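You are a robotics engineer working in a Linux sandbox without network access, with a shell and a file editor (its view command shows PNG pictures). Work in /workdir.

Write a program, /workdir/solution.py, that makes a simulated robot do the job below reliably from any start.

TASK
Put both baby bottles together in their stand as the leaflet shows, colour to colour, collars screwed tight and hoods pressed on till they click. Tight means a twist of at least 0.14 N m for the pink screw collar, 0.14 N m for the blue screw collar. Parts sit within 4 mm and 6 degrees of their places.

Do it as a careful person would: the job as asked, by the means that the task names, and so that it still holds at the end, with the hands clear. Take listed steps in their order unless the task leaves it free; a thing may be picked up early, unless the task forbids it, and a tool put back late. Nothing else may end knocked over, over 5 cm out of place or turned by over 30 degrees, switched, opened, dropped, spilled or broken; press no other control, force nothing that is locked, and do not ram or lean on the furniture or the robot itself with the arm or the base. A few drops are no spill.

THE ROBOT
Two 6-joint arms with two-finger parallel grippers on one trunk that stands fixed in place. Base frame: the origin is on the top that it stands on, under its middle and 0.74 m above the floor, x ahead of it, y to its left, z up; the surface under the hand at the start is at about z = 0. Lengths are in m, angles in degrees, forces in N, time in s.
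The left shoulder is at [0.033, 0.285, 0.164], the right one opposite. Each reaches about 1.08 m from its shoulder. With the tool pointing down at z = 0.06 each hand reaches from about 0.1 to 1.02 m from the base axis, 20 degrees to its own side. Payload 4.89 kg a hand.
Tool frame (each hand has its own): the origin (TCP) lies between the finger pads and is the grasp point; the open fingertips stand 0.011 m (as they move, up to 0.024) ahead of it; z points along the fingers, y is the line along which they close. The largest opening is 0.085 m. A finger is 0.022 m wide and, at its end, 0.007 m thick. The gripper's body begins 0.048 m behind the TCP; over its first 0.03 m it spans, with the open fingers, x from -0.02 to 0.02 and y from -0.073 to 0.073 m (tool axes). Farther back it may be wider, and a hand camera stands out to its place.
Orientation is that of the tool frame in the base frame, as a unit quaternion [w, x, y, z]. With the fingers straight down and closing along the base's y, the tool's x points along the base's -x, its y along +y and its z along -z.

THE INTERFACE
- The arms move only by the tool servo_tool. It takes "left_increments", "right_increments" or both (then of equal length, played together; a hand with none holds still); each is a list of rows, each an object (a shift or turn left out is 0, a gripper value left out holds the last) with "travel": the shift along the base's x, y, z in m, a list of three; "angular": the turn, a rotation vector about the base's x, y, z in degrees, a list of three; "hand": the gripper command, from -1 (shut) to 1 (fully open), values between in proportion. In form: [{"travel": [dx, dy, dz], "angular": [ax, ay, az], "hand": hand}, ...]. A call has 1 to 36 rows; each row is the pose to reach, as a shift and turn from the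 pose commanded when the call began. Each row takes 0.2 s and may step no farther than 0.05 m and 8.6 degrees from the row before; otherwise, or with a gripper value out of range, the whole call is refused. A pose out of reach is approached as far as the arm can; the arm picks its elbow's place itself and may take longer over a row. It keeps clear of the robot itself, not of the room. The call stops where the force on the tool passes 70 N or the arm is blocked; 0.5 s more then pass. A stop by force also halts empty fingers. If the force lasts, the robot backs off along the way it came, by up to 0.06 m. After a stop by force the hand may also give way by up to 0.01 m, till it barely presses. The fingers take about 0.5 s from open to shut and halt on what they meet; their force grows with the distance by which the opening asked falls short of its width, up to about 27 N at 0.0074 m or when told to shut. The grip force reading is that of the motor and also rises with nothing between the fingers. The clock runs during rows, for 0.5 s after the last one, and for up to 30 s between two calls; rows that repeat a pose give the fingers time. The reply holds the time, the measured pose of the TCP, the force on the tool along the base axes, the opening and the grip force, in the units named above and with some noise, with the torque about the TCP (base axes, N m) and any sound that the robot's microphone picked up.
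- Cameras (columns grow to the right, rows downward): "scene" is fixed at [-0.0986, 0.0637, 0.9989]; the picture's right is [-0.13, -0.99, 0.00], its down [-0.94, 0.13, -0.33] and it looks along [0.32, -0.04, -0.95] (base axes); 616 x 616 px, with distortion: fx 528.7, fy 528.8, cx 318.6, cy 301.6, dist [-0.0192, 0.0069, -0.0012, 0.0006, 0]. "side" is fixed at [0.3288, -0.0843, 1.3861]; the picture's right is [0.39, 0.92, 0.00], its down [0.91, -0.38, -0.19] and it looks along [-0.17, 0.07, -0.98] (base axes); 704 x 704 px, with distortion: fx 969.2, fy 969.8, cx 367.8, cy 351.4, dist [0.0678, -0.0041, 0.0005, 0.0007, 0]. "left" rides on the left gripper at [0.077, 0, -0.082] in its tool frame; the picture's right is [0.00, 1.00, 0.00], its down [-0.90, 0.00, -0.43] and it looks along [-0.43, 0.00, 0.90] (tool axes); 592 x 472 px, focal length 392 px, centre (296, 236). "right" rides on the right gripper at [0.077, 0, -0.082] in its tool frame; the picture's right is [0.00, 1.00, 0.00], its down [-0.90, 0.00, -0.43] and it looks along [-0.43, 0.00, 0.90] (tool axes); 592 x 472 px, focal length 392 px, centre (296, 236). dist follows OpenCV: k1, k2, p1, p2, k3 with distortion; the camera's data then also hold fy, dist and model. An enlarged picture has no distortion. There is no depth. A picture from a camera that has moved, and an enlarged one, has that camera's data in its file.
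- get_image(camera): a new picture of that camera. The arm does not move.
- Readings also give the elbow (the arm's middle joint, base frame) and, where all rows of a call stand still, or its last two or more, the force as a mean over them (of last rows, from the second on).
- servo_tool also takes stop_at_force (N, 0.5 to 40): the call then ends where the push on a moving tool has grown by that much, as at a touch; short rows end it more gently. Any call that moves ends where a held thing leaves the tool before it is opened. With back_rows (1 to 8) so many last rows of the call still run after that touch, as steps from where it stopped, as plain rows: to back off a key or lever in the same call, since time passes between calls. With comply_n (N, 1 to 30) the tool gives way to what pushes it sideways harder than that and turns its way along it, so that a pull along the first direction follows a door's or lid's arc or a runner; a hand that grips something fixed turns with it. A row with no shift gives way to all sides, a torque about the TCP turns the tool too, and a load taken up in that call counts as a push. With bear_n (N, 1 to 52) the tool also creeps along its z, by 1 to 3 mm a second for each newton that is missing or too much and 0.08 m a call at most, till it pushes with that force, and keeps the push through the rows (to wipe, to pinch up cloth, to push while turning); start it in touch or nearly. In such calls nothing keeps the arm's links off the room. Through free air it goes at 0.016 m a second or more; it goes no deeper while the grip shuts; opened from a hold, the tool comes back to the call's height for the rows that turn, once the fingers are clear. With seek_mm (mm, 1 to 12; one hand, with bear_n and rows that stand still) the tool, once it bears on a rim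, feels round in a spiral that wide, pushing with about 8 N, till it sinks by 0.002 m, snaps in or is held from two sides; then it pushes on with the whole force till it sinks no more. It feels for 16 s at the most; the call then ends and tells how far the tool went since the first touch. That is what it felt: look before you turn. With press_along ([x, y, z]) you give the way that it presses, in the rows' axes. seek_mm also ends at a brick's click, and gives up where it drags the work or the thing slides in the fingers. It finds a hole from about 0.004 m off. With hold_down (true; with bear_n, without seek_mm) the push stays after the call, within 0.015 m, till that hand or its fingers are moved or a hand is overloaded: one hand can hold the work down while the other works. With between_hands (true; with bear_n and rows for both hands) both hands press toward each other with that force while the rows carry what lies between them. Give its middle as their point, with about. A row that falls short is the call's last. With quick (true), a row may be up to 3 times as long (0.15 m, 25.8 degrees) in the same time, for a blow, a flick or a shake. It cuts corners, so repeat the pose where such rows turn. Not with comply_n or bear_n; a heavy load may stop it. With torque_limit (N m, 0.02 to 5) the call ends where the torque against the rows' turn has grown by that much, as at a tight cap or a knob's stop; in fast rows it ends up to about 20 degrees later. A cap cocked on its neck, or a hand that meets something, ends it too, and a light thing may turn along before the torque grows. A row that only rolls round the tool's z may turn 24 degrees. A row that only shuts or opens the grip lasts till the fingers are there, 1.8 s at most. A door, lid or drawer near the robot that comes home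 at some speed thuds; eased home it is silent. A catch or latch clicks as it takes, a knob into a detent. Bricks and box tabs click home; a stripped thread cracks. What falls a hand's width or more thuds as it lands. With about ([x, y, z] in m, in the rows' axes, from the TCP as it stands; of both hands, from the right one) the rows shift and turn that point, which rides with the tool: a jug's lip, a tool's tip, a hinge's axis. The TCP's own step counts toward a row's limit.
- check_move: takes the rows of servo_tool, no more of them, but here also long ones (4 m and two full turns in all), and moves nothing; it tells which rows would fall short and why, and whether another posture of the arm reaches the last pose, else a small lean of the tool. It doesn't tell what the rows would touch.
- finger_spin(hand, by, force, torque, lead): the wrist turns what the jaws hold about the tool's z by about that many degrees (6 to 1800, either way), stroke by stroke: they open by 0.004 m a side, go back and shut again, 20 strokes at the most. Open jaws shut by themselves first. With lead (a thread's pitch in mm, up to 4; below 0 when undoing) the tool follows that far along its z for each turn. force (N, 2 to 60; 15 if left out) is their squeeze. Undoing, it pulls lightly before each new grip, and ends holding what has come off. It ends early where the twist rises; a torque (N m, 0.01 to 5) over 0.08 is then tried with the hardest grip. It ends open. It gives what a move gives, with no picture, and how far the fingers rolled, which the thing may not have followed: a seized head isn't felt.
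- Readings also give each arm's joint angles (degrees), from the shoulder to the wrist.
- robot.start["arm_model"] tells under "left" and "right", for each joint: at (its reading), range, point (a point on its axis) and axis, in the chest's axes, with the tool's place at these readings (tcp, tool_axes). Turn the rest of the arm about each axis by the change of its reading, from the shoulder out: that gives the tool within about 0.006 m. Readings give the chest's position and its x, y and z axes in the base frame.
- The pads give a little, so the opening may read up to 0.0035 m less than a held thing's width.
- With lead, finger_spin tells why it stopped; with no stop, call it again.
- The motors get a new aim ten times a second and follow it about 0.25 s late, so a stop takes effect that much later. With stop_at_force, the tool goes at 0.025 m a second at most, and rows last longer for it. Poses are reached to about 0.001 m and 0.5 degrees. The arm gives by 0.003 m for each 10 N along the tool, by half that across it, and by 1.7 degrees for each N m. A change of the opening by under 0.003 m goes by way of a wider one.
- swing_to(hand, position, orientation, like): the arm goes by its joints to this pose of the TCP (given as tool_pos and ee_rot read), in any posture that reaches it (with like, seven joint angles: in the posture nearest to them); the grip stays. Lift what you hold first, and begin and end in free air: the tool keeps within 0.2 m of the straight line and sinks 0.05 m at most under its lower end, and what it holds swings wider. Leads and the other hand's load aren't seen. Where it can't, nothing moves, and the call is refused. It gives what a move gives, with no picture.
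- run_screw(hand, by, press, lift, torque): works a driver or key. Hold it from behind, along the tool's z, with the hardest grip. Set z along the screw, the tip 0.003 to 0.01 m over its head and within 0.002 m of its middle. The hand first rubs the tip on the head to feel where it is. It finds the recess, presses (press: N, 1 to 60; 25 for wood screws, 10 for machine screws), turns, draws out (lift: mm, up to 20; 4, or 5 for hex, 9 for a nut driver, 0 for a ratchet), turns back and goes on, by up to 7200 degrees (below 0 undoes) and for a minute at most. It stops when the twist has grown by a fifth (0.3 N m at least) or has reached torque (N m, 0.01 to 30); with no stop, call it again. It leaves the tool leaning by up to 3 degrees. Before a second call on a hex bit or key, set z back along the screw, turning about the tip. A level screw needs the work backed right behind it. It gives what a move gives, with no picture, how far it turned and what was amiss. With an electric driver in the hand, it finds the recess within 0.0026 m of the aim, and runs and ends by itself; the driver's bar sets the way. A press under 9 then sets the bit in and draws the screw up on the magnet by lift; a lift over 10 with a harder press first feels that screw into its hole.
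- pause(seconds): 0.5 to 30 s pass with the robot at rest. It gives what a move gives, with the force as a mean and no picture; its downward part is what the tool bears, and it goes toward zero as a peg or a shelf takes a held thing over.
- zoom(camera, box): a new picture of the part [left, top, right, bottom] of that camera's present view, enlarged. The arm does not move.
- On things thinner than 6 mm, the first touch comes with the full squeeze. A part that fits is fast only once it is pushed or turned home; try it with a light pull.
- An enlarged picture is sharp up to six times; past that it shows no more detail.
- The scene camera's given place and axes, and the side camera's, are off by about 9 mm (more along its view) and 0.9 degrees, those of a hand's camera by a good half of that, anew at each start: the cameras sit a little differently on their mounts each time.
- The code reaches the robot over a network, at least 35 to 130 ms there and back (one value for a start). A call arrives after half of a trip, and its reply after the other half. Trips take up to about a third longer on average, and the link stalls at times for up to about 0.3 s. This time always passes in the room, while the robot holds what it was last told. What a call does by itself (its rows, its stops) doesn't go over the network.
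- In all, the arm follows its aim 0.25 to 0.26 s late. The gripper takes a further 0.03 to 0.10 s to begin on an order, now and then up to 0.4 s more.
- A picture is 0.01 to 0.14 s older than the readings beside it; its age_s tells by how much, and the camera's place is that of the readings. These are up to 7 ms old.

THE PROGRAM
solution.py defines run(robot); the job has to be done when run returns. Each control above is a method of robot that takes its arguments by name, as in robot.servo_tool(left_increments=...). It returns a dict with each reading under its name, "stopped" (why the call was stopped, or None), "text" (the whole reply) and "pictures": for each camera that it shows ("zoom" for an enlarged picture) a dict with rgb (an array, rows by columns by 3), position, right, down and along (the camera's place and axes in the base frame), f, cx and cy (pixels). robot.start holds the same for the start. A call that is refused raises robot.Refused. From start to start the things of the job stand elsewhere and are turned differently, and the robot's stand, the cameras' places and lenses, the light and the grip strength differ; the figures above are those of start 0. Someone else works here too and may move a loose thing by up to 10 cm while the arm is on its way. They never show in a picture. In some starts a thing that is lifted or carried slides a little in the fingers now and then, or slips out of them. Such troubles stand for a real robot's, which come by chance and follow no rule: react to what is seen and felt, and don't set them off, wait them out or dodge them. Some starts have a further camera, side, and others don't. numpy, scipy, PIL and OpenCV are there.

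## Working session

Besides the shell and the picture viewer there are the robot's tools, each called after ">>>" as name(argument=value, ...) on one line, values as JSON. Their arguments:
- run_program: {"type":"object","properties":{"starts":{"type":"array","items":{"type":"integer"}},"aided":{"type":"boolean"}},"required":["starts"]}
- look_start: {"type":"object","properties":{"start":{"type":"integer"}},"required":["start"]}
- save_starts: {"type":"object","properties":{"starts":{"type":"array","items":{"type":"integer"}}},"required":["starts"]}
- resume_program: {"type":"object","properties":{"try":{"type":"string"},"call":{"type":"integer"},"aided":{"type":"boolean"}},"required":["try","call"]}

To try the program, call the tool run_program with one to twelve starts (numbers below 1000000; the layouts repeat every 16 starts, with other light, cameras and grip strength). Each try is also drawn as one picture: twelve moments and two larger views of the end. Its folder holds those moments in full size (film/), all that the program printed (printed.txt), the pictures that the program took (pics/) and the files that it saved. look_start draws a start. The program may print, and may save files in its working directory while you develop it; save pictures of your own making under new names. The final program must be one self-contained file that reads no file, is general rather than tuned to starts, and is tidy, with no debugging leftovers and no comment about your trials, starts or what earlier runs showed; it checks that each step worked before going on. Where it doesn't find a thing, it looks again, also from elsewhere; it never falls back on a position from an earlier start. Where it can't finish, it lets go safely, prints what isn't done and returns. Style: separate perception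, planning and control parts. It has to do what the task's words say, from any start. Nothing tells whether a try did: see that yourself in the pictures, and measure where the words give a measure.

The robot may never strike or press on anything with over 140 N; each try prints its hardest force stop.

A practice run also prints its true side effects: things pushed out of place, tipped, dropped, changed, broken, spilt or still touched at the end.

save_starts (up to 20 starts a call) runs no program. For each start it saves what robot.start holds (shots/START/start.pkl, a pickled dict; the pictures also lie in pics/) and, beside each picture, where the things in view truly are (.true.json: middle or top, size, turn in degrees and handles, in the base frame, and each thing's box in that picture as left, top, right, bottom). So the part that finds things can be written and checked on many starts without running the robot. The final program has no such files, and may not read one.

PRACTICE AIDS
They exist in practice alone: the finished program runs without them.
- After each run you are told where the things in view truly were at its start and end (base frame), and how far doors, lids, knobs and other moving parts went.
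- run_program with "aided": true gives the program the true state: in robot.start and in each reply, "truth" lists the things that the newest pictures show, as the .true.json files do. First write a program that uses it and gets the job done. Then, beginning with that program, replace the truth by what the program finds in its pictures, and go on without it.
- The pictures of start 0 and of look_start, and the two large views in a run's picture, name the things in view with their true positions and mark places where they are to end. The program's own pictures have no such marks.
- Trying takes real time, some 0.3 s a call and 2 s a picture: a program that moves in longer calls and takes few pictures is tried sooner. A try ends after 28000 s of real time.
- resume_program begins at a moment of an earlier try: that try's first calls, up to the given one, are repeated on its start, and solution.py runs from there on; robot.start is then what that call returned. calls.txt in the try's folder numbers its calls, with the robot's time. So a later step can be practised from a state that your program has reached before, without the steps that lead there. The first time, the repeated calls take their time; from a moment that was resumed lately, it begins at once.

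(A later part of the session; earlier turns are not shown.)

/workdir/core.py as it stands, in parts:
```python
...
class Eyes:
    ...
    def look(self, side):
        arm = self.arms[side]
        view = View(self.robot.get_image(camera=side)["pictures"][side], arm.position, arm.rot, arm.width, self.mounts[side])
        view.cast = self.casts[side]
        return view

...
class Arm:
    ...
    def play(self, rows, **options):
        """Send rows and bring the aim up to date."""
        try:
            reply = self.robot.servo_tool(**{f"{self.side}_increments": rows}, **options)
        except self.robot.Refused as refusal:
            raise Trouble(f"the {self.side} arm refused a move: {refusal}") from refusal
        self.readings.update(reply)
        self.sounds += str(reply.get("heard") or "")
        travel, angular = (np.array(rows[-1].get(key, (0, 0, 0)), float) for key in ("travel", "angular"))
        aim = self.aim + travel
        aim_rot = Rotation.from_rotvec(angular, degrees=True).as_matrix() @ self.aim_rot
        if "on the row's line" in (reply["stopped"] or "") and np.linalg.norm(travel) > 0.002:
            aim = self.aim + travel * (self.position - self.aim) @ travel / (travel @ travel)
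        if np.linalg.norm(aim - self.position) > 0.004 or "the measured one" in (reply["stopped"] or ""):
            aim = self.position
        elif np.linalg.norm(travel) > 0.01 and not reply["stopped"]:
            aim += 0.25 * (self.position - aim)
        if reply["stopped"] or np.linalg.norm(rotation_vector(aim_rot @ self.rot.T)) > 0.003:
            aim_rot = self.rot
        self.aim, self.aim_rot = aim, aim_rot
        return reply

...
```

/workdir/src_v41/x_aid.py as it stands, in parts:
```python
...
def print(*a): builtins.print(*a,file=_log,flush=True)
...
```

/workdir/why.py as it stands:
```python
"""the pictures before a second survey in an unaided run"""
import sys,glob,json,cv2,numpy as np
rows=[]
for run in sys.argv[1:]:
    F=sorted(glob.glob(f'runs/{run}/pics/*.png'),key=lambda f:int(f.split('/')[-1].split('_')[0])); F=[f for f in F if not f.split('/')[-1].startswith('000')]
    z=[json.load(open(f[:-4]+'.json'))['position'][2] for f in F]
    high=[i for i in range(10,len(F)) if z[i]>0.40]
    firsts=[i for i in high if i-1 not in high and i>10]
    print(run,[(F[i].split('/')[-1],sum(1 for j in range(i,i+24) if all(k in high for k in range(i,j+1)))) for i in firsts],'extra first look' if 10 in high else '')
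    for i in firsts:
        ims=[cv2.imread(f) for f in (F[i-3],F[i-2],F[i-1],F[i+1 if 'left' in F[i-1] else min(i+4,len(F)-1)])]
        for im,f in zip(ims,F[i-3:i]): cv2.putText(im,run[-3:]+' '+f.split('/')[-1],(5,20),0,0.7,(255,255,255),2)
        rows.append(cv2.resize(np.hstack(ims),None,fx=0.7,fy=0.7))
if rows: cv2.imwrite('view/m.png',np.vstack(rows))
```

>>> run_program(starts=[115,123,124,125,126,127,128,129,130,131,132,133])

```text
start 115: the program ran to its end; ended at 651 s after 361 calls; force stops 0; side effects: none; picture: runs/041_start115/film.png
truly, at the start (base frame, m): bottle stand middle [0.19, -0.054, 0.018], turned -104.0 degrees; pink baby bottle middle [0.29, -0.265, 0.061], turned -93.0 degrees; green vent tube middle [0.231, 0.318, 0.058], turned -78.0 degrees; bottle teat middle [0.006, 0.288, 0.024], turned -111.0 degrees; blue baby bottle middle [0.138, 0.156, 0.061], turned -95.0 degrees; green vent tube middle [0.247, 0.243, 0.058], turned -78.0 degrees; bottle teat middle [0.11, 0.253, 0.024], turned -63.0 degrees; pink screw collar middle [0.003, 0.107, 0.013], turned -77.0 degrees; pink bottle hood middle [0.156, -0.228, 0.026], turned -120.0 degrees; blue screw collar middle [0.022, -0.104, 0.013], turned -57.0 degrees; blue bottle hood middle [0.22, -0.394, 0.026], turned -123.0 degrees; leaflet middle [0.469, -0.161, 0.133], turned -99.0 degrees; draining rack middle [0.239, 0.281, 0.039], turned -78.0 degrees
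truly, at the end (base frame, m): bottle stand middle [0.19, -0.054, 0.018], turned -104.0 degrees; pink baby bottle middle [0.205, 0.002, 0.071], turned -48.0 degrees; green vent tube middle [0.175, -0.11, 0.106], turned -60.0 degrees; bottle teat middle [0.175, -0.11, 0.158], turned 107.0 degrees; blue baby bottle middle [0.175, -0.11, 0.071], turned -137.0 degrees; green vent tube middle [0.204, 0.003, 0.106], turned -122.0 degrees; bottle teat middle [0.204, 0.003, 0.158], turned 142.0 degrees; pink screw collar middle [0.205, 0.002, 0.132], turned -73.0 degrees; pink bottle hood middle [0.205, 0.002, 0.166], turned -130.0 degrees; blue screw collar middle [0.175, -0.11, 0.132], turned -69.0 degrees; blue bottle hood middle [0.175, -0.11, 0.166], turned 156.0 degrees; leaflet middle [0.469, -0.161, 0.133], turned -99.0 degrees; draining rack middle [0.239, 0.281, 0.039], turned -78.0 degrees

start 123: the program ran to its end; ended at 732 s after 389 calls; force stops 0; side effects: none; picture: runs/041_start123/film.png
truly, at the start (base frame, m): bottle stand middle [0.175, -0.023, 0.018], turned -68.0 degrees; pink baby bottle middle [0.245, -0.248, 0.061], turned -86.0 degrees; green vent tube middle [0.362, 0.25, 0.058], turned -111.0 degrees; bottle teat middle [0.064, 0.265, 0.024], turned -61.0 degrees; blue baby bottle middle [0.205, 0.175, 0.061], turned -123.0 degrees; green vent tube middle [0.335, 0.179, 0.058], turned -111.0 degrees; bottle teat middle [0.238, 0.276, 0.024], turned -70.0 degrees; pink screw collar middle [0.025, 0.169, 0.013], turned -87.0 degrees; pink bottle hood middle [0.17, -0.363, 0.026], turned -87.0 degrees; blue screw collar middle [0.113, -0.24, 0.013], turned -114.0 degrees; blue bottle hood middle [0.245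, -0.336, 0.026], turned -92.0 degrees; draining rack middle [0.349, 0.215, 0.039], turned -111.0 degrees; leaflet middle [0.412, -0.133, 0.133], turned -92.0 degrees
truly, at the end (base frame, m): bottle stand middle [0.175, -0.023, 0.018], turned -68.0 degrees; pink baby bottle middle [0.154, 0.03, 0.071], turned -107.0 degrees; green vent tube middle [0.196, -0.077, 0.106], turned -162.0 degrees; bottle teat middle [0.154, 0.029, 0.158], turned -1.0 degrees; blue baby bottle middle [0.197, -0.077, 0.071], turned -153.0 degrees; green vent tube middle [0.154, 0.03, 0.106], turned -150.0 degrees; bottle teat middle [0.196, -0.077, 0.158], turned -91.0 degrees; pink screw collar middle [0.154, 0.03, 0.132], turned -68.0 degrees; pink bottle hood middle [0.154, 0.03, 0.166], turned 132.0 degrees; blue screw collar middle [0.197, -0.077, 0.132], turned -107.0 degrees; blue bottle hood middle [0.197, -0.077, 0.166], turned -142.0 degrees; draining rack middle [0.349, 0.215, 0.039], turned -111.0 degrees; leaflet middle [0.412, -0.133, 0.133], turned -92.0 degrees

start 124: the program ran to its end; ended at 763 s after 418 calls; force stops 0; side effects: none; picture: runs/041_start124/film.png
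truly, at the start (base frame, m): bottle stand middle [0.152, -0.009, 0.018], turned -115.0 degrees; pink baby bottle middle [0.304, -0.224, 0.061], turned -103.0 degrees; green vent tube middle [0.283, 0.292, 0.058], turned -86.0 degrees; blue baby bottle middle [0.151, 0.186, 0.061], turned -111.0 degrees; green vent tube middle [0.289, 0.216, 0.058], turned -86.0 degrees; bottle teat middle [0.148, 0.302, 0.024], turned -91.0 degrees; pink screw collar middle [-0.011, 0.154, 0.013], turned -94.0 degrees; pink bottle hood middle [0.186, -0.246, 0.026], turned -94.0 degrees; blue screw collar middle [0.076, -0.254, 0.013], turned -69.0 degrees; blue bottle hood middle [0.324, -0.322, 0.026], turned -57.0 degrees; leaflet middle [0.46, 0.059, 0.133], turned -95.0 degrees; draining rack middle [0.286, 0.254, 0.039], turned -86.0 degrees
truly, at the end (base frame, m): bottle stand middle [0.152, -0.01, 0.018], turned -115.0 degrees; pink baby bottle middle [0.176, 0.042, 0.071], turned -95.0 degrees; green vent tube middle [0.126, -0.062, 0.106], turned -162.0 degrees; blue baby bottle middle [0.126, -0.063, 0.071], turned -116.0 degrees; green vent tube middle [0.176, 0.042, 0.106], turned -156.0 degrees; bottle teat middle [0.175, 0.042, 0.158], turned 97.0 degrees; pink screw collar middle [0.176, 0.042, 0.132], turned -106.0 degrees; pink bottle hood middle [0.176, 0.042, 0.166], turned -84.0 degrees; blue screw collar middle [0.126, -0.063, 0.132], turned -73.0 degrees; blue bottle hood middle [0.126, -0.063, 0.166], turned -16.0 degrees; draining rack middle [0.286, 0.254, 0.039], turned -86.0 degrees; leaflet middle [0.46, 0.059, 0.133], turned -95.0 degrees

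start 125: the program ran to its end; ended at 682 s after 378 calls; force stops 0; side effects: none; picture: runs/041_start125/film.png
truly, at the start (base frame, m): bottle stand middle [0.17, -0.027, 0.018], turned -69.0 degrees; pink baby bottle middle [0.258, -0.242, 0.061], turned -87.0 degrees; green vent tube middle [0.288, 0.22, 0.058], turned -108.0 degrees; bottle teat middle [0.073, 0.178, 0.024], turned -100.0 degrees; blue baby bottle middle [0.156, 0.173, 0.061], turned -97.0 degrees; green vent tube middle [0.265, 0.147, 0.058], turned -108.0 degrees; bottle teat middle [0.115, 0.296, 0.024], turned -58.0 degrees; pink screw collar middle [-0.003, 0.159, 0.013], turned -91.0 degrees; pink bottle hood middle [0.147, -0.2, 0.026], turned -118.0 degrees; blue screw collar middle [0.014, -0.209, 0.013], turned -126.0 degrees; blue bottle hood middle [0.183, -0.365, 0.026], turned -74.0 degrees; leaflet middle [0.426, -0.156, 0.133], turned -96.0 degrees; draining rack middle [0.277, 0.184, 0.039], turned -108.0 degrees
truly, at the end (base frame, m): bottle stand middle [0.17, -0.027, 0.018], turned -69.0 degrees; pink baby bottle middle [0.149, 0.027, 0.071], turned -68.0 degrees; green vent tube middle [0.191, -0.081, 0.106], turned -140.0 degrees; bottle teat middle [0.149, 0.026, 0.158], turned -147.0 degrees; blue baby bottle middle [0.191, -0.081, 0.071], turned -114.0 degrees; green vent tube middle [0.149, 0.026, 0.106], turned -138.0 degrees; bottle teat middle [0.191, -0.081, 0.158], turned 154.0 degrees; pink screw collar middle [0.149, 0.027, 0.132], turned -71.0 degrees; pink bottle hood middle [0.149, 0.027, 0.166], turned -99.0 degrees; blue screw collar middle [0.191, -0.081, 0.132], turned -163.0 degrees; blue bottle hood middle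 [0.191, -0.081, 0.165], turned 130.0 degrees; leaflet middle [0.426, -0.156, 0.133], turned -96.0 degrees; draining rack middle [0.277, 0.184, 0.039], turned -108.0 degrees

start 126: the program ran to its end; ended at 665 s after 361 calls; force stops 0; side effects: none; picture: runs/041_start126/film.png
truly, at the start (base frame, m): bottle stand middle [0.189, -0.008, 0.018], turned -67.0 degrees; pink baby bottle middle [0.272, -0.205, 0.061], turned -127.0 degrees; green vent tube middle [0.268, 0.283, 0.058], turned -96.0 degrees; bottle teat middle [0.024, 0.238, 0.024], turned -95.0 degrees; blue baby bottle middle [0.132, 0.178, 0.061], turned -90.0 degrees; green vent tube middle [0.26, 0.207, 0.058], turned -96.0 degrees; bottle teat middle [0.175, 0.265, 0.024], turned -96.0 degrees; pink screw collar middle [0.001, 0.126, 0.013], turned -63.0 degrees; pink bottle hood middle [0.175, -0.339, 0.026], turned -72.0 degrees; blue screw collar middle [0.068, -0.24, 0.013], turned -69.0 degrees; blue bottle hood middle [0.179, -0.243, 0.026], turned -90.0 degrees; leaflet middle [0.47, -0.126, 0.133], turned -92.0 degrees; draining rack middle [0.264, 0.245, 0.039], turned -96.0 degrees
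truly, at the end (base frame, m): bottle stand middle [0.189, -0.008, 0.018], turned -67.0 degrees; pink baby bottle middle [0.166, 0.046, 0.071], turned -88.0 degrees; green vent tube middle [0.212, -0.061, 0.106], turned -159.0 degrees; bottle teat middle [0.213, -0.062, 0.158], turned -57.0 degrees; blue baby bottle middle [0.212, -0.062, 0.071], turned -113.0 degrees; green vent tube middle [0.166, 0.046, 0.106], turned -127.0 degrees; bottle teat middle [0.166, 0.046, 0.158], turned 62.0 degrees; pink screw collar middle [0.166, 0.046, 0.132], turned -54.0 degrees; pink bottle hood middle [0.166, 0.046, 0.166], turned 125.0 degrees; blue screw collar middle [0.212, -0.062, 0.132], turned -102.0 degrees; blue bottle hood middle [0.212, -0.062, 0.166], turned -149.0 degrees; leaflet middle [0.47, -0.126, 0.133], turned -92.0 degrees; draining rack middle [0.264, 0.245, 0.039], turned -96.0 degrees

start 127: the program ran to its end; ended at 714 s after 388 calls; force stops 0; side effects: none; picture: runs/041_start127/film.png
truly, at the start (base frame, m): bottle stand middle [0.172, -0.002, 0.018], turned -85.0 degrees; pink baby bottle middle [0.225, -0.175, 0.061], turned -119.0 degrees; green vent tube middle [0.247, 0.258, 0.058], turned -82.0 degrees; bottle teat middle [0.056, 0.266, 0.024], turned -101.0 degrees; blue baby bottle middle [0.143, 0.171, 0.061], turned -94.0 degrees; green vent tube middle [0.258, 0.183, 0.058], turned -82.0 degrees; bottle teat middle [0.162, 0.252, 0.024], turned -91.0 degrees; pink screw collar middle [0.036, 0.16, 0.013], turned -119.0 degrees; pink bottle hood middle [0.155, -0.294, 0.026], turned -69.0 degrees; blue screw collar middle [0.106, -0.177, 0.013], turned -125.0 degrees; blue bottle hood middle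 [0.276, -0.284, 0.026], turned -116.0 degrees; leaflet middle [0.451, 0.026, 0.133], turned -82.0 degrees; draining rack middle [0.253, 0.221, 0.039], turned -82.0 degrees
truly, at the end (base frame, m): bottle stand middle [0.171, -0.002, 0.018], turned -85.0 degrees; pink baby bottle middle [0.166, 0.056, 0.071], turned -91.0 degrees; green vent tube middle [0.177, -0.059, 0.106], turned -134.0 degrees; bottle teat middle [0.177, -0.059, 0.158], turned -44.0 degrees; blue baby bottle middle [0.177, -0.059, 0.071], turned -114.0 degrees; green vent tube middle [0.166, 0.055, 0.106], turned -112.0 degrees; bottle teat middle [0.165, 0.056, 0.158], turned 42.0 degrees; pink screw collar middle [0.166, 0.056, 0.132], turned -110.0 degrees; pink bottle hood middle [0.166, 0.056, 0.166], turned 131.0 degrees; blue screw collar middle [0.177, -0.059, 0.132], turned -165.0 degrees; blue bottle hood middle [0.177, -0.059, 0.166], turned -57.0 degrees; draining rack middle [0.253, 0.221, 0.039], turned -82.0 degrees

start 128: the program ran to its end; ended at 705 s after 382 calls; force stops 0; side effects: none; picture: runs/041_start128/film.png
truly, at the start (base frame, m): bottle stand middle [0.138, -0.039, 0.018], turned -92.0 degrees; pink baby bottle middle [0.231, -0.214, 0.061], turned -66.0 degrees; green vent tube middle [0.267, 0.249, 0.058], turned -98.0 degrees; bottle teat middle [0.009, 0.212, 0.024], turned -121.0 degrees; blue baby bottle middle [0.259, 0.091, 0.061], turned -78.0 degrees; green vent tube middle [0.256, 0.174, 0.058], turned -98.0 degrees; bottle teat middle [0.085, 0.199, 0.024], turned -88.0 degrees; pink screw collar middle [0.1, 0.121, 0.013], turned -85.0 degrees; pink bottle hood middle [0.113, -0.205, 0.026], turned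 -116.0 degrees; blue screw collar middle [0.006, -0.166, 0.013], turned -107.0 degrees; blue bottle hood middle [0.329, -0.222, 0.026], turned -83.0 degrees; leaflet middle [0.439, 0.058, 0.133], turned -84.0 degrees; draining rack middle [0.261, 0.212, 0.039], turned -98.0 degrees
truly, at the end (base frame, m): bottle stand middle [0.138, -0.039, 0.018], turned -92.0 degrees; pink baby bottle middle [0.141, 0.019, 0.071], turned 96.0 degrees; green vent tube middle [0.137, -0.097, 0.106], turned -159.0 degrees; bottle teat middle [0.137, -0.097, 0.158], turned -19.0 degrees; blue baby bottle middle [0.136, -0.097, 0.071], turned -59.0 degrees; green vent tube middle [0.142, 0.019, 0.106], turned -127.0 degrees; bottle teat middle [0.142, 0.018, 0.158], turned -78.0 degrees; pink screw collar middle [0.141, 0.019, 0.132], turned -5.0 degrees; pink bottle hood middle [0.141, 0.019, 0.166], turned -165.0 degrees; blue screw collar middle [0.136, -0.097, 0.132], turned 152.0 degrees; blue bottle hood middle [0.136, -0.097, 0.166], turned -84.0 degrees; draining rack middle [0.261, 0.212, 0.039], turned -98.0 degrees; leaflet middle [0.439, 0.058, 0.133], turned -84.0 degrees

start 129: the program ran to its end; ended at 695 s after 376 calls; force stops 0; side effects: none; picture: runs/041_start129/film.png
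truly, at the start (base frame, m): bottle stand middle [0.158, -0.066, 0.018], turned -119.0 degrees; pink baby bottle middle [0.238, -0.247, 0.061], turned -64.0 degrees; green vent tube middle [0.298, 0.287, 0.058], turned -78.0 degrees; bottle teat middle [0.079, 0.304, 0.024], turned -76.0 degrees; blue baby bottle middle [0.2, 0.15, 0.061], turned -61.0 degrees; green vent tube middle [0.313, 0.212, 0.058], turned -78.0 degrees; bottle teat middle [0.151, 0.278, 0.024], turned -66.0 degrees; pink screw collar middle [0.106, 0.176, 0.013], turned -78.0 degrees; pink bottle hood middle [0.041, -0.246, 0.026], turned -80.0 degrees; blue screw collar middle [0.006, -0.125, 0.013], turned -117.0 degrees; blue bottle hood middle [0.211, -0.372, 0.026], turned -114.0 degrees; leaflet middle [0.438, -0.068, 0.133], turned -79.0 degrees; draining rack middle [0.305, 0.249, 0.039], turned -78.0 degrees
truly, at the end (base frame, m): bottle stand middle [0.157, -0.066, 0.018], turned -120.0 degrees; pink baby bottle middle [0.186, -0.015, 0.071], turned -69.0 degrees; green vent tube middle [0.129, -0.116, 0.106], turned -151.0 degrees; bottle teat middle [0.129, -0.116, 0.158], turned 124.0 degrees; blue baby bottle middle [0.129, -0.116, 0.071], turned -86.0 degrees; green vent tube middle [0.185, -0.016, 0.106], turned -127.0 degrees; bottle teat middle [0.185, -0.015, 0.158], turned 106.0 degrees; pink screw collar middle [0.186, -0.015, 0.132], turned -103.0 degrees; pink bottle hood middle [0.186, -0.015, 0.166], turned -141.0 degrees; blue screw collar middle [0.129, -0.116, 0.132], turned 158.0 degrees; blue bottle hood middle [0.129, -0.116, 0.166], turned 145.0 degrees; draining rack middle [0.305, 0.249, 0.039], turned -78.0 degrees; leaflet middle [0.438, -0.068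, 0.133], turned -79.0 degrees

start 130: the program ran to its end; ended at 662 s after 363 calls; force stops 0; side effects: none; picture: runs/041_start130/film.png
truly, at the start (base frame, m): bottle stand middle [0.157, -0.064, 0.018], turned -82.0 degrees; pink baby bottle middle [0.28, -0.186, 0.061], turned -111.0 degrees; green vent tube middle [0.304, 0.304, 0.058], turned -87.0 degrees; bottle teat middle [0.061, 0.227, 0.024], turned -127.0 degrees; blue baby bottle middle [0.219, 0.139, 0.061], turned -102.0 degrees; green vent tube middle [0.308, 0.228, 0.058], turned -87.0 degrees; bottle teat middle [0.208, 0.26, 0.024], turned -120.0 degrees; pink screw collar middle [0.035, 0.146, 0.013], turned -80.0 degrees; pink bottle hood middle [0.143, -0.233, 0.026], turned -96.0 degrees; blue screw collar middle [0.031, -0.165, 0.013], turned -122.0 degrees; blue bottle hood middle [0.172, -0.317, 0.026], turned -59.0 degrees; leaflet middle [0.453, -0.047, 0.133], turned -92.0 degrees; draining rack middle [0.306, 0.266, 0.039], turned -87.0 degrees
truly, at the end (base frame, m): bottle stand middle [0.156, -0.063, 0.018], turned -82.0 degrees; pink baby bottle middle [0.147, -0.006, 0.071], turned -123.0 degrees; green vent tube middle [0.166, -0.12, 0.106], turned -144.0 degrees; bottle teat middle [0.147, -0.006, 0.158], turned -88.0 degrees; blue baby bottle middle [0.165, -0.12, 0.071], turned -86.0 degrees; green vent tube middle [0.148, -0.006, 0.106], turned -138.0 degrees; bottle teat middle [0.166, -0.12, 0.158], turned -18.0 degrees; pink screw collar middle [0.147, -0.006, 0.132], turned -51.0 degrees; pink bottle hood middle [0.147, -0.006, 0.166], turned -157.0 degrees; blue screw collar middle [0.165, -0.12, 0.132], turned -34.0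 degrees; blue bottle hood middle [0.165, -0.12, 0.166], turned 105.0 degrees; draining rack middle [0.306, 0.266, 0.039], turned -87.0 degrees

start 131: the program ran to its end; ended at 692 s after 385 calls; force stops 0; side effects: none; picture: runs/041_start131/film.png
truly, at the start (base frame, m): bottle stand middle [0.19, -0.054, 0.018], turned -104.0 degrees; pink baby bottle middle [0.29, -0.265, 0.061], turned -93.0 degrees; green vent tube middle [0.231, 0.318, 0.058], turned -78.0 degrees; bottle teat middle [0.006, 0.288, 0.024], turned -111.0 degrees; blue baby bottle middle [0.138, 0.156, 0.061], turned -95.0 degrees; green vent tube middle [0.247, 0.243, 0.058], turned -78.0 degrees; bottle teat middle [0.11, 0.253, 0.024], turned -63.0 degrees; pink screw collar middle [0.003, 0.107, 0.013], turned -77.0 degrees; pink bottle hood middle [0.156, -0.228, 0.026], turned -120.0 degrees; blue screw collar middle [0.022, -0.104, 0.013], turned -57.0 degrees; blue bottle hood middle [0.22, -0.394, 0.026], turned -123.0 degrees; leaflet middle [0.469, -0.161, 0.133], turned -99.0 degrees; draining rack middle [0.239, 0.281, 0.039], turned -78.0 degrees
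truly, at the end (base frame, m): bottle stand middle [0.19, -0.054, 0.018], turned -104.0 degrees; pink baby bottle middle [0.204, 0.003, 0.071], turned -47.0 degrees; green vent tube middle [0.177, -0.109, 0.106], turned -50.0 degrees; bottle teat middle [0.178, -0.109, 0.158], turned 107.0 degrees; blue baby bottle middle [0.177, -0.11, 0.071], turned -137.0 degrees; green vent tube middle [0.205, 0.003, 0.106], turned -124.0 degrees; bottle teat middle [0.205, 0.003, 0.158], turned 142.0 degrees; pink screw collar middle [0.204, 0.003, 0.132], turned -70.0 degrees; pink bottle hood middle [0.204, 0.003, 0.166], turned -123.0 degrees; blue screw collar middle [0.177, -0.11, 0.132], turned -73.0 degrees; blue bottle hood middle [0.177, -0.11, 0.165], turned -75.0 degrees; leaflet middle [0.469, -0.161, 0.133], turned -99.0 degrees; draining rack middle [0.239, 0.281, 0.039], turned -78.0 degrees

start 132: the program ran to its end; ended at 676 s after 367 calls; force stops 0; side effects: none; picture: runs/041_start132/film.png
truly, at the start (base frame, m): bottle stand middle [0.165, -0.005, 0.018], turned -103.0 degrees; pink baby bottle middle [0.174, -0.209, 0.061], turned -52.0 degrees; green vent tube middle [0.244, 0.323, 0.058], turned -66.0 degrees; bottle teat middle [0.034, 0.301, 0.024], turned -123.0 degrees; blue baby bottle middle [0.149, 0.177, 0.061], turned -99.0 degrees; green vent tube middle [0.275, 0.254, 0.058], turned -66.0 degrees; bottle teat middle [0.15, 0.309, 0.024], turned -108.0 degrees; pink screw collar middle [0.031, 0.158, 0.013], turned -97.0 degrees; pink bottle hood middle [0.172, -0.332, 0.026], turned -72.0 degrees; blue screw collar middle [0.061, -0.259, 0.013], turned -116.0 degrees; blue bottle hood middle [0.296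, -0.31, 0.026], turned -93.0 degrees; leaflet middle [0.474, -0.153, 0.133], turned -84.0 degrees; draining rack middle [0.26, 0.288, 0.039], turned -66.0 degrees
truly, at the end (base frame, m): bottle stand middle [0.166, -0.005, 0.018], turned -103.0 degrees; pink baby bottle middle [0.179, 0.052, 0.071], turned 27.0 degrees; green vent tube middle [0.153, -0.06, 0.106], turned 174.0 degrees; bottle teat middle [0.153, -0.061, 0.158], turned -61.0 degrees; blue baby bottle middle [0.153, -0.061, 0.071], turned -106.0 degrees; green vent tube middle [0.18, 0.052, 0.106], turned -106.0 degrees; bottle teat middle [0.18, 0.051, 0.158], turned -59.0 degrees; pink screw collar middle [0.179, 0.052, 0.132], turned -78.0 degrees; pink bottle hood middle [0.179, 0.052, 0.166], turned -81.0 degrees; blue screw collar middle [0.153, -0.061, 0.132], turned 33.0 degrees; blue bottle hood middle [0.153, -0.061, 0.166], turned -32.0 degrees; leaflet middle [0.474, -0.153, 0.133], turned -84.0 degrees; draining rack middle [0.26, 0.288, 0.039], turned -66.0 degrees

start 133: the program ran to its end; ended at 697 s after 395 calls; force stops 0; side effects: none; picture: runs/041_start133/film.png
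truly, at the start (base frame, m): bottle stand middle [0.191, -0.016, 0.018], turned -87.0 degrees; pink baby bottle middle [0.218, -0.186, 0.061], turned -82.0 degrees; green vent tube middle [0.267, 0.253, 0.058], turned -96.0 degrees; bottle teat middle [0.123, 0.244, 0.024], turned -95.0 degrees; blue baby bottle middle [0.075, 0.128, 0.061], turned -66.0 degrees; green vent tube middle [0.259, 0.178, 0.058], turned -96.0 degrees; bottle teat middle [0.17, 0.319, 0.024], turned -92.0 degrees; pink screw collar middle [-0.013, 0.191, 0.013], turned -82.0 degrees; pink bottle hood middle [0.085, -0.222, 0.026], turned -62.0 degrees; blue screw collar middle [0.064, -0.127, 0.013], turned -99.0 degrees; blue bottle hood middle [0.253, -0.289, 0.026], turned -70.0 degrees; leaflet middle [0.446, 0.034, 0.133], turned -92.0 degrees; draining rack middle [0.263, 0.215, 0.039], turned -96.0 degrees
truly, at the end (base frame, m): bottle stand middle [0.19, -0.016, 0.018], turned -88.0 degrees; pink baby bottle middle [0.188, 0.042, 0.071], turned -51.0 degrees; green vent tube middle [0.192, -0.072, 0.106], turned -144.0 degrees; bottle teat middle [0.189, 0.042, 0.157], turned -54.0 degrees; blue baby bottle middle [0.192, -0.073, 0.071], turned -56.0 degrees; green vent tube middle [0.189, 0.041, 0.106], turned -116.0 degrees; bottle teat middle [0.192, -0.073, 0.158], turned 79.0 degrees; pink screw collar middle [0.188, 0.042, 0.132], turned -63.0 degrees; pink bottle hood middle [0.188, 0.042, 0.165], turned -122.0 degrees; blue screw collar middle [0.192, -0.073, 0.132], turned -109.0 degrees; blue bottle hood middle [0.192, -0.073, 0.166], turned -30.0 degrees; draining rack middle [0.263, 0.215, 0.039], turned -96.0 degrees
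```

```bash
cd /workdir; cmp solution.py sol_v41.py && cmp solution.py runs/041_start133/solution.py && echo same; cat runs/041_*/printed.txt | head; python3 why.py $(ls runs | grep 041_); python3 - <<'EOF'
import glob,cv2,numpy as np
F=sorted(glob.glob('/workdir/runs/041_start124/pics/*.png'),key=lambda f:int(f.split('/')[-1].split('_')[0]))
F=[f for f in F if not f.split('/')[-1].startswith('000')][-36:]
ims=[]
for f in F:
    im=cv2.resize(cv2.imread(f),None,fx=0.5,fy=0.5); cv2.putText(im,f.split('/')[-1][:-4],(4,16),0,0.55,(255,255,255),2); ims.append(im)
cv2.imwrite('/workdir/view/n.png',np.vstack([np.hstack(ims[i:i+6]) for i in range(0,36,6)]))
EOF
```

```text
same
041_start115 [] 
041_start123 [('207_left.png', 6)] 
041_start124 [('106_left.png', 6), ('430_left.png', 6)] 
041_start125 [] 
041_start126 [] 
041_start127 [] 
041_start128 [] 
041_start129 [] 
041_start130 [] 
041_start131 [('394_left.png', 6)] 
041_start132 [] 
041_start133 [] 
```

View /workdir/view/n.png

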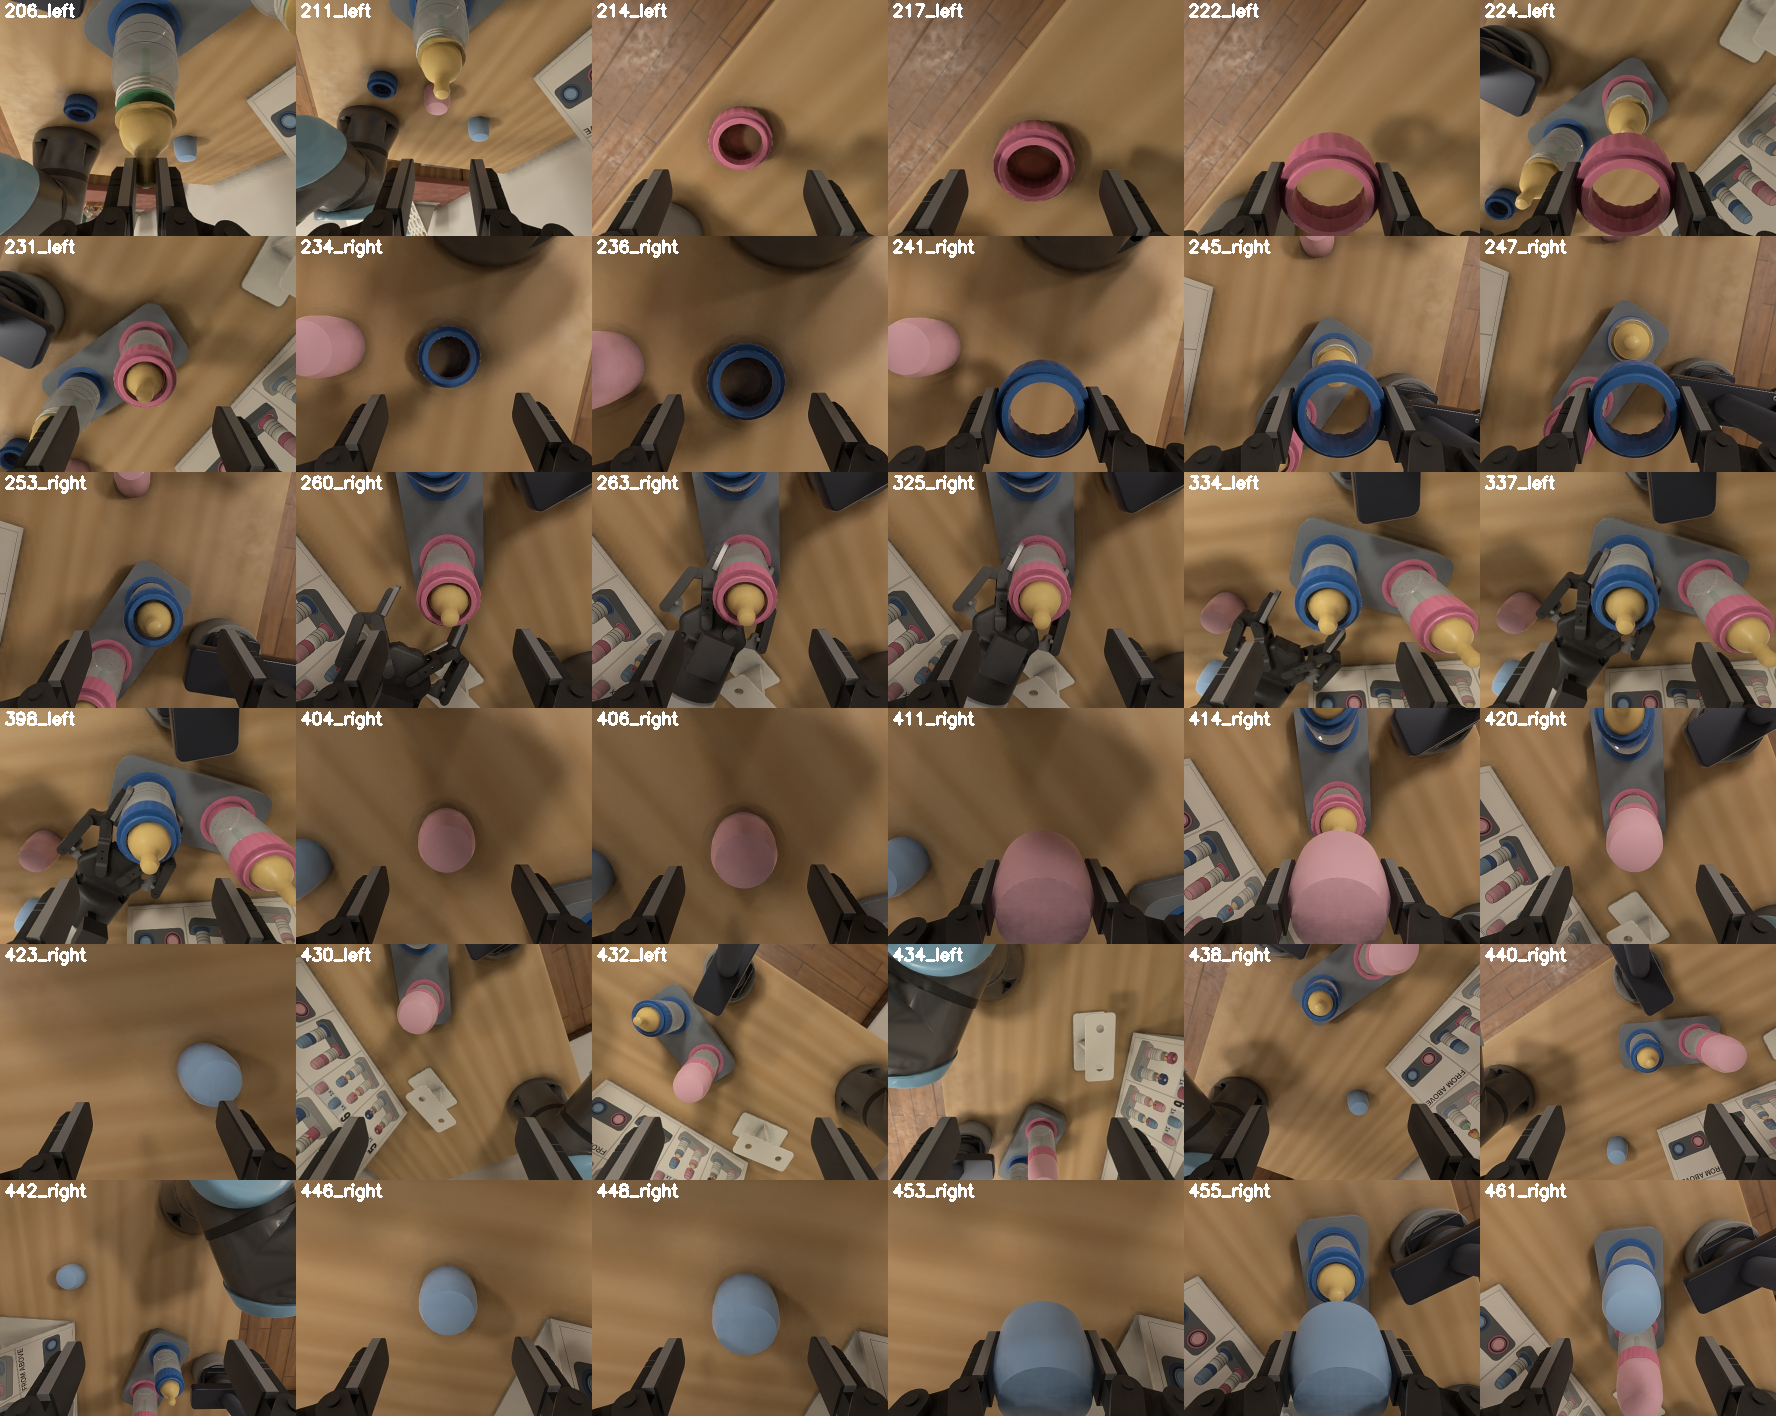

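View /workdir/view/m.png

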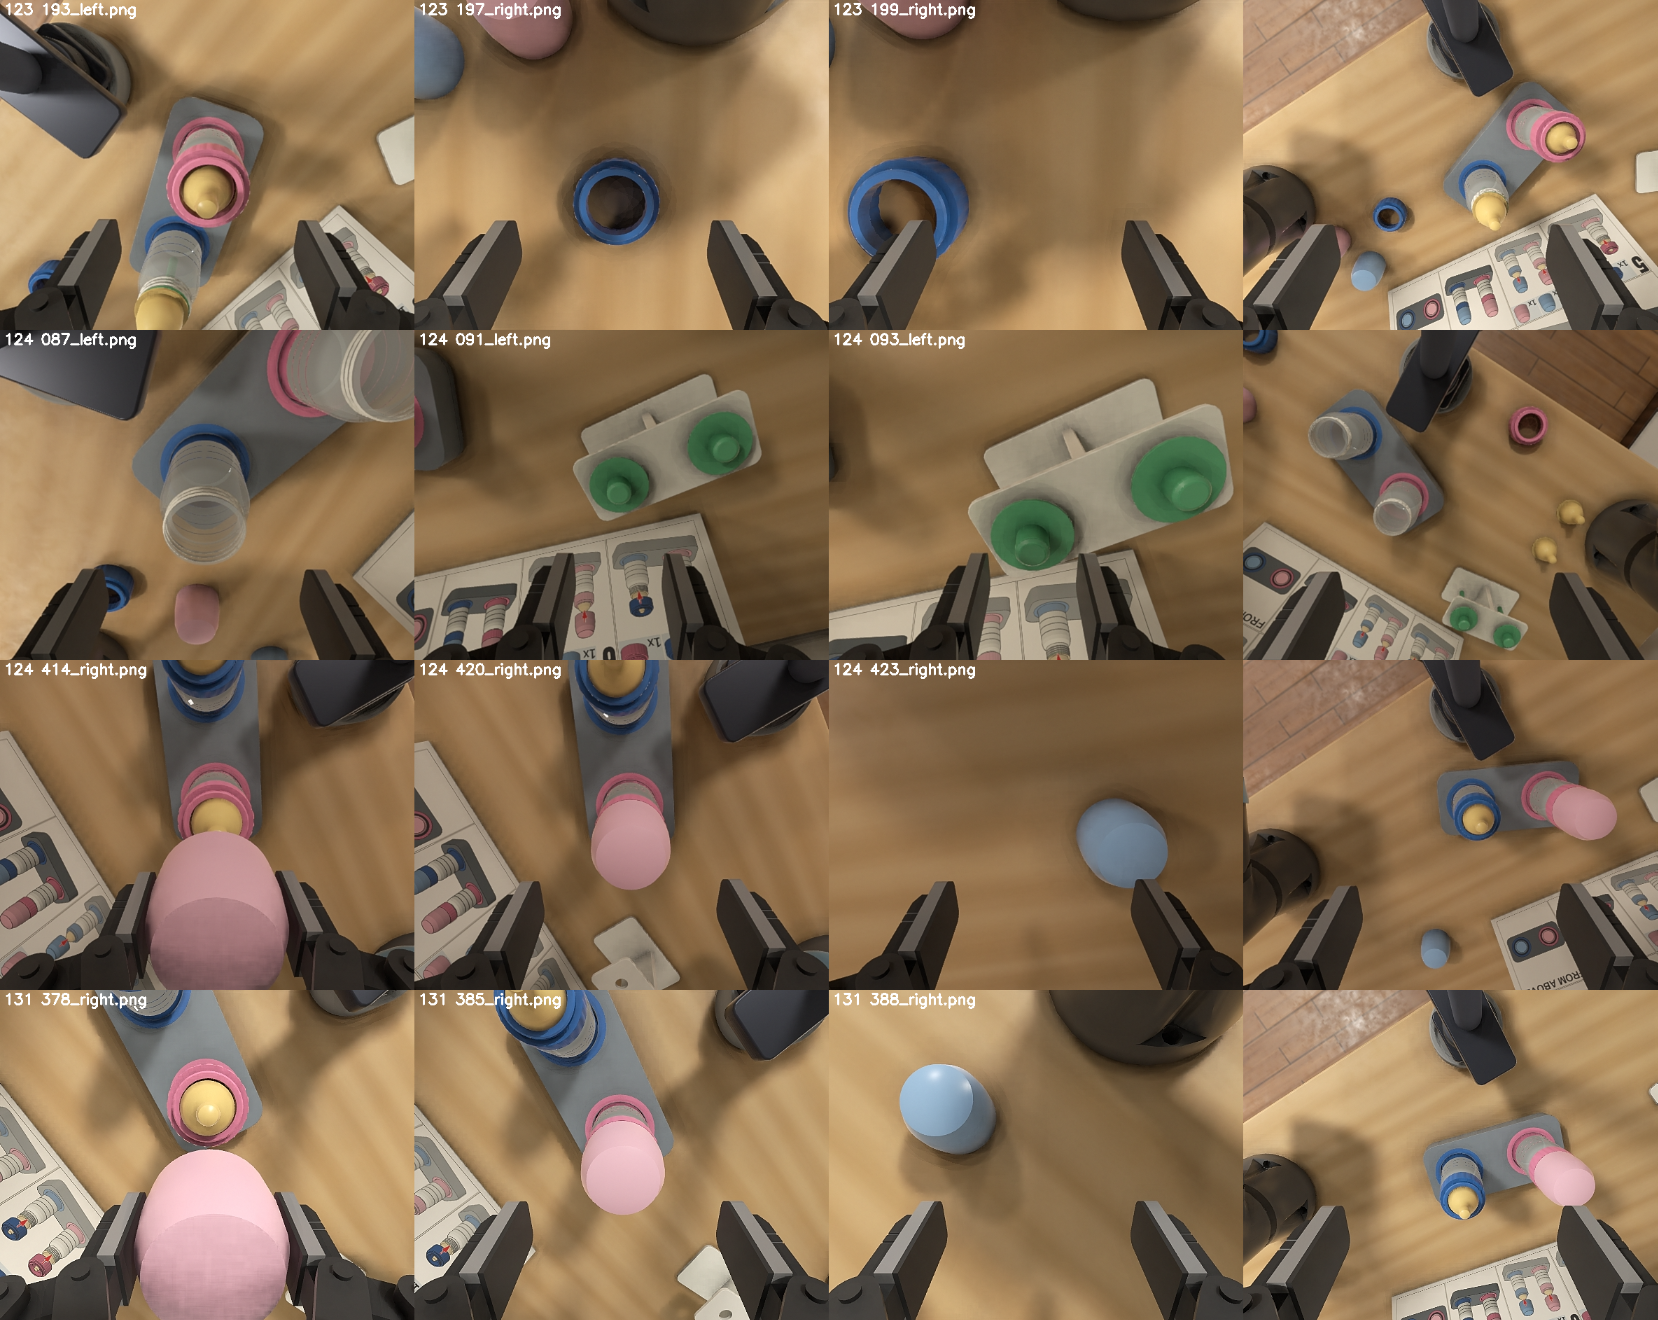

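```bash
cd /workdir; sed -n '68,92p' runs/041_start124/calls.txt | awk '{print $1,$2,$4}' | paste -sd' ' | sed 's/servo_tool/s/g; s/get_image/IMG/g' | fold -w 220; python3 - <<'EOF'
import glob
def gaps(run):
    c=[l.split() for l in open(f'/workdir/runs/{run}/calls.txt')]; i=[k for k,x in enumerate(c) if x[3]=='get_image']
    return ' '.join(str(b-a-1) for a,b in zip(i,i[1:]))[22:]
for a in ('040_start111','041_start127','040_start112','041_start128','041_start133','041_start129','041_start125'): print(a,gaps(a))
EOF
ls runs/041_start124/film; python3 - <<'EOF'
import glob,cv2,numpy as np
ims=[]
for r in sorted(glob.glob('/workdir/runs/041_*')):
    F=sorted(glob.glob(r+'/pics/*.png'),key=lambda f:int(f.split('/')[-1].split('_')[0]))
    im=cv2.resize(cv2.imread(F[-1]),None,fx=0.65,fy=0.65); cv2.putText(im,r[-3:],(4,20),0,0.7,(255,255,255),2); ims.append(im)
cv2.imwrite('/workdir/view/n.png',np.vstack([np.hstack(ims[i:i+4]) for i in range(0,12,4)]))
EOF
```

```text
68 130.4 s 69 130.5 IMG 70 134.5 s 71 137.3 s 72 137.3 IMG 73 138.9 s 74 138.9 IMG 75 140.9 s 76 142.1 s 77 143.0 s 78 144.8 s 79 145.5 s 80 146.6 s 81 147.6 s 82 149.1 s 83 150.1 s 84 153.3 s 85 153.3 IMG 86 155.1 s 87 
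155.1 IMG 88 159.5 s 89 159.5 IMG 90 160.5 s 91 164.1 s 92 167.8 s
040_start111 4 1 5 3 1 4 1 5 2 2 5 1 5 2 1 4 1 5 2 1 4 1 5 2 1 4 1 1 5 2 2 4 1 5 2 1 4 2 5 6 2 57 8 2 57 4 1 4 3 5 2 1 4 1 5
041_start127 5 1 6 3 2 5 1 5 2 1 4 1 5 2 1 6 1 5 2 1 5 1 4 4 2 1 5 1 6 2 2 5 1 5 2 1 5 2 8 6 3 57 8 3 57 5 1 6 3 5 2 2 5 1 9
040_start112 4 1 5 4 1 4 1 5 2 1 4 1 5 2 1 4 1 5 2 1 4 1 5 2 1 4 1 5 2 1 4 1 5 3 2 5 2 5 6 2 57 8 2 57 6 1 4 1 1 6 2 1 4 1 5
041_start128 5 1 6 4 1 4 1 5 2 2 4 1 6 2 2 5 1 6 2 1 6 1 6 2 2 4 1 6 2 2 4 1 5 3 1 4 2 5 6 2 59 8 3 58 6 1 4 1 5 2 2 5 1 7
041_start133 4 1 6 3 2 6 1 3 3 4 2 1 5 1 6 2 1 5 2 6 2 1 4 1 6 3 1 5 2 3 4 2 1 4 1 5 2 1 5 2 8 5 2 58 8 2 58 6 1 5 2 1 5 2 1 4 1 8
041_start129 4 1 5 2 1 4 2 5 2 1 4 1 5 2 1 4 1 5 3 1 4 2 5 2 1 4 2 5 2 2 4 1 5 3 1 4 2 5 5 2 66 8 2 57 6 1 4 1 1 5 2 1 4 1 1 6
041_start125 4 1 5 3 2 4 1 6 2 1 6 1 6 2 1 6 1 5 2 1 5 1 6 2 1 5 1 5 2 1 4 1 7 2 2 4 2 7 6 3 57 9 2 58 5 1 4 1 5 3 1 4 2 5
00_0s.png
01_25s.png
02_54s.png
03_97s.png
04_128s.png
05_159s.png
06_229s.png
07_286s.png
08_357s.png
09_495s.png
10_618s.png
11_763s.png
```

View /workdir/view/n.png

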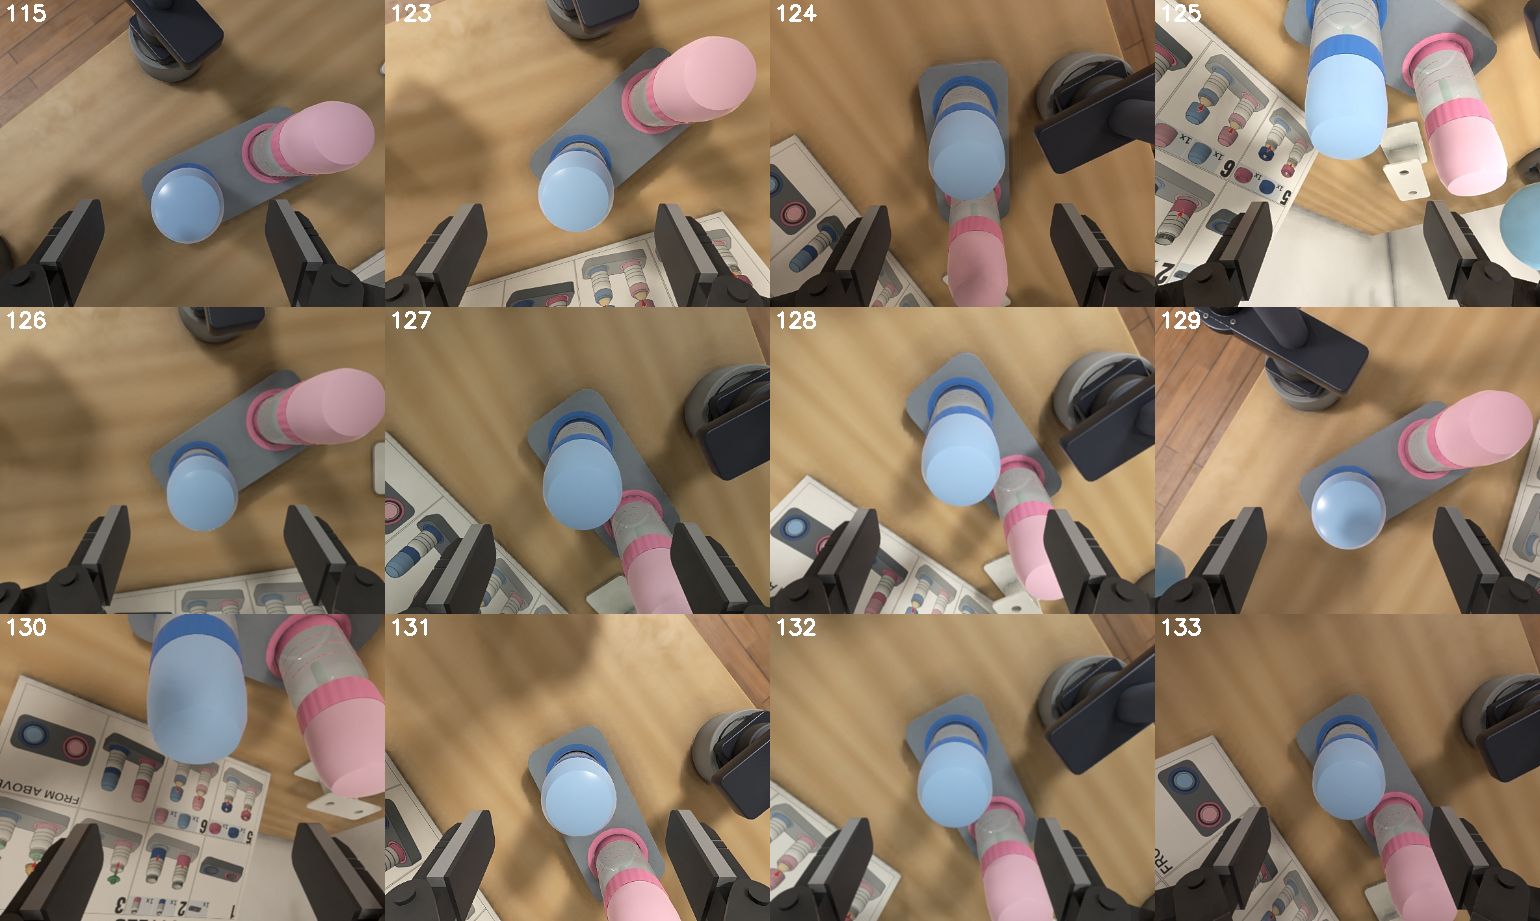

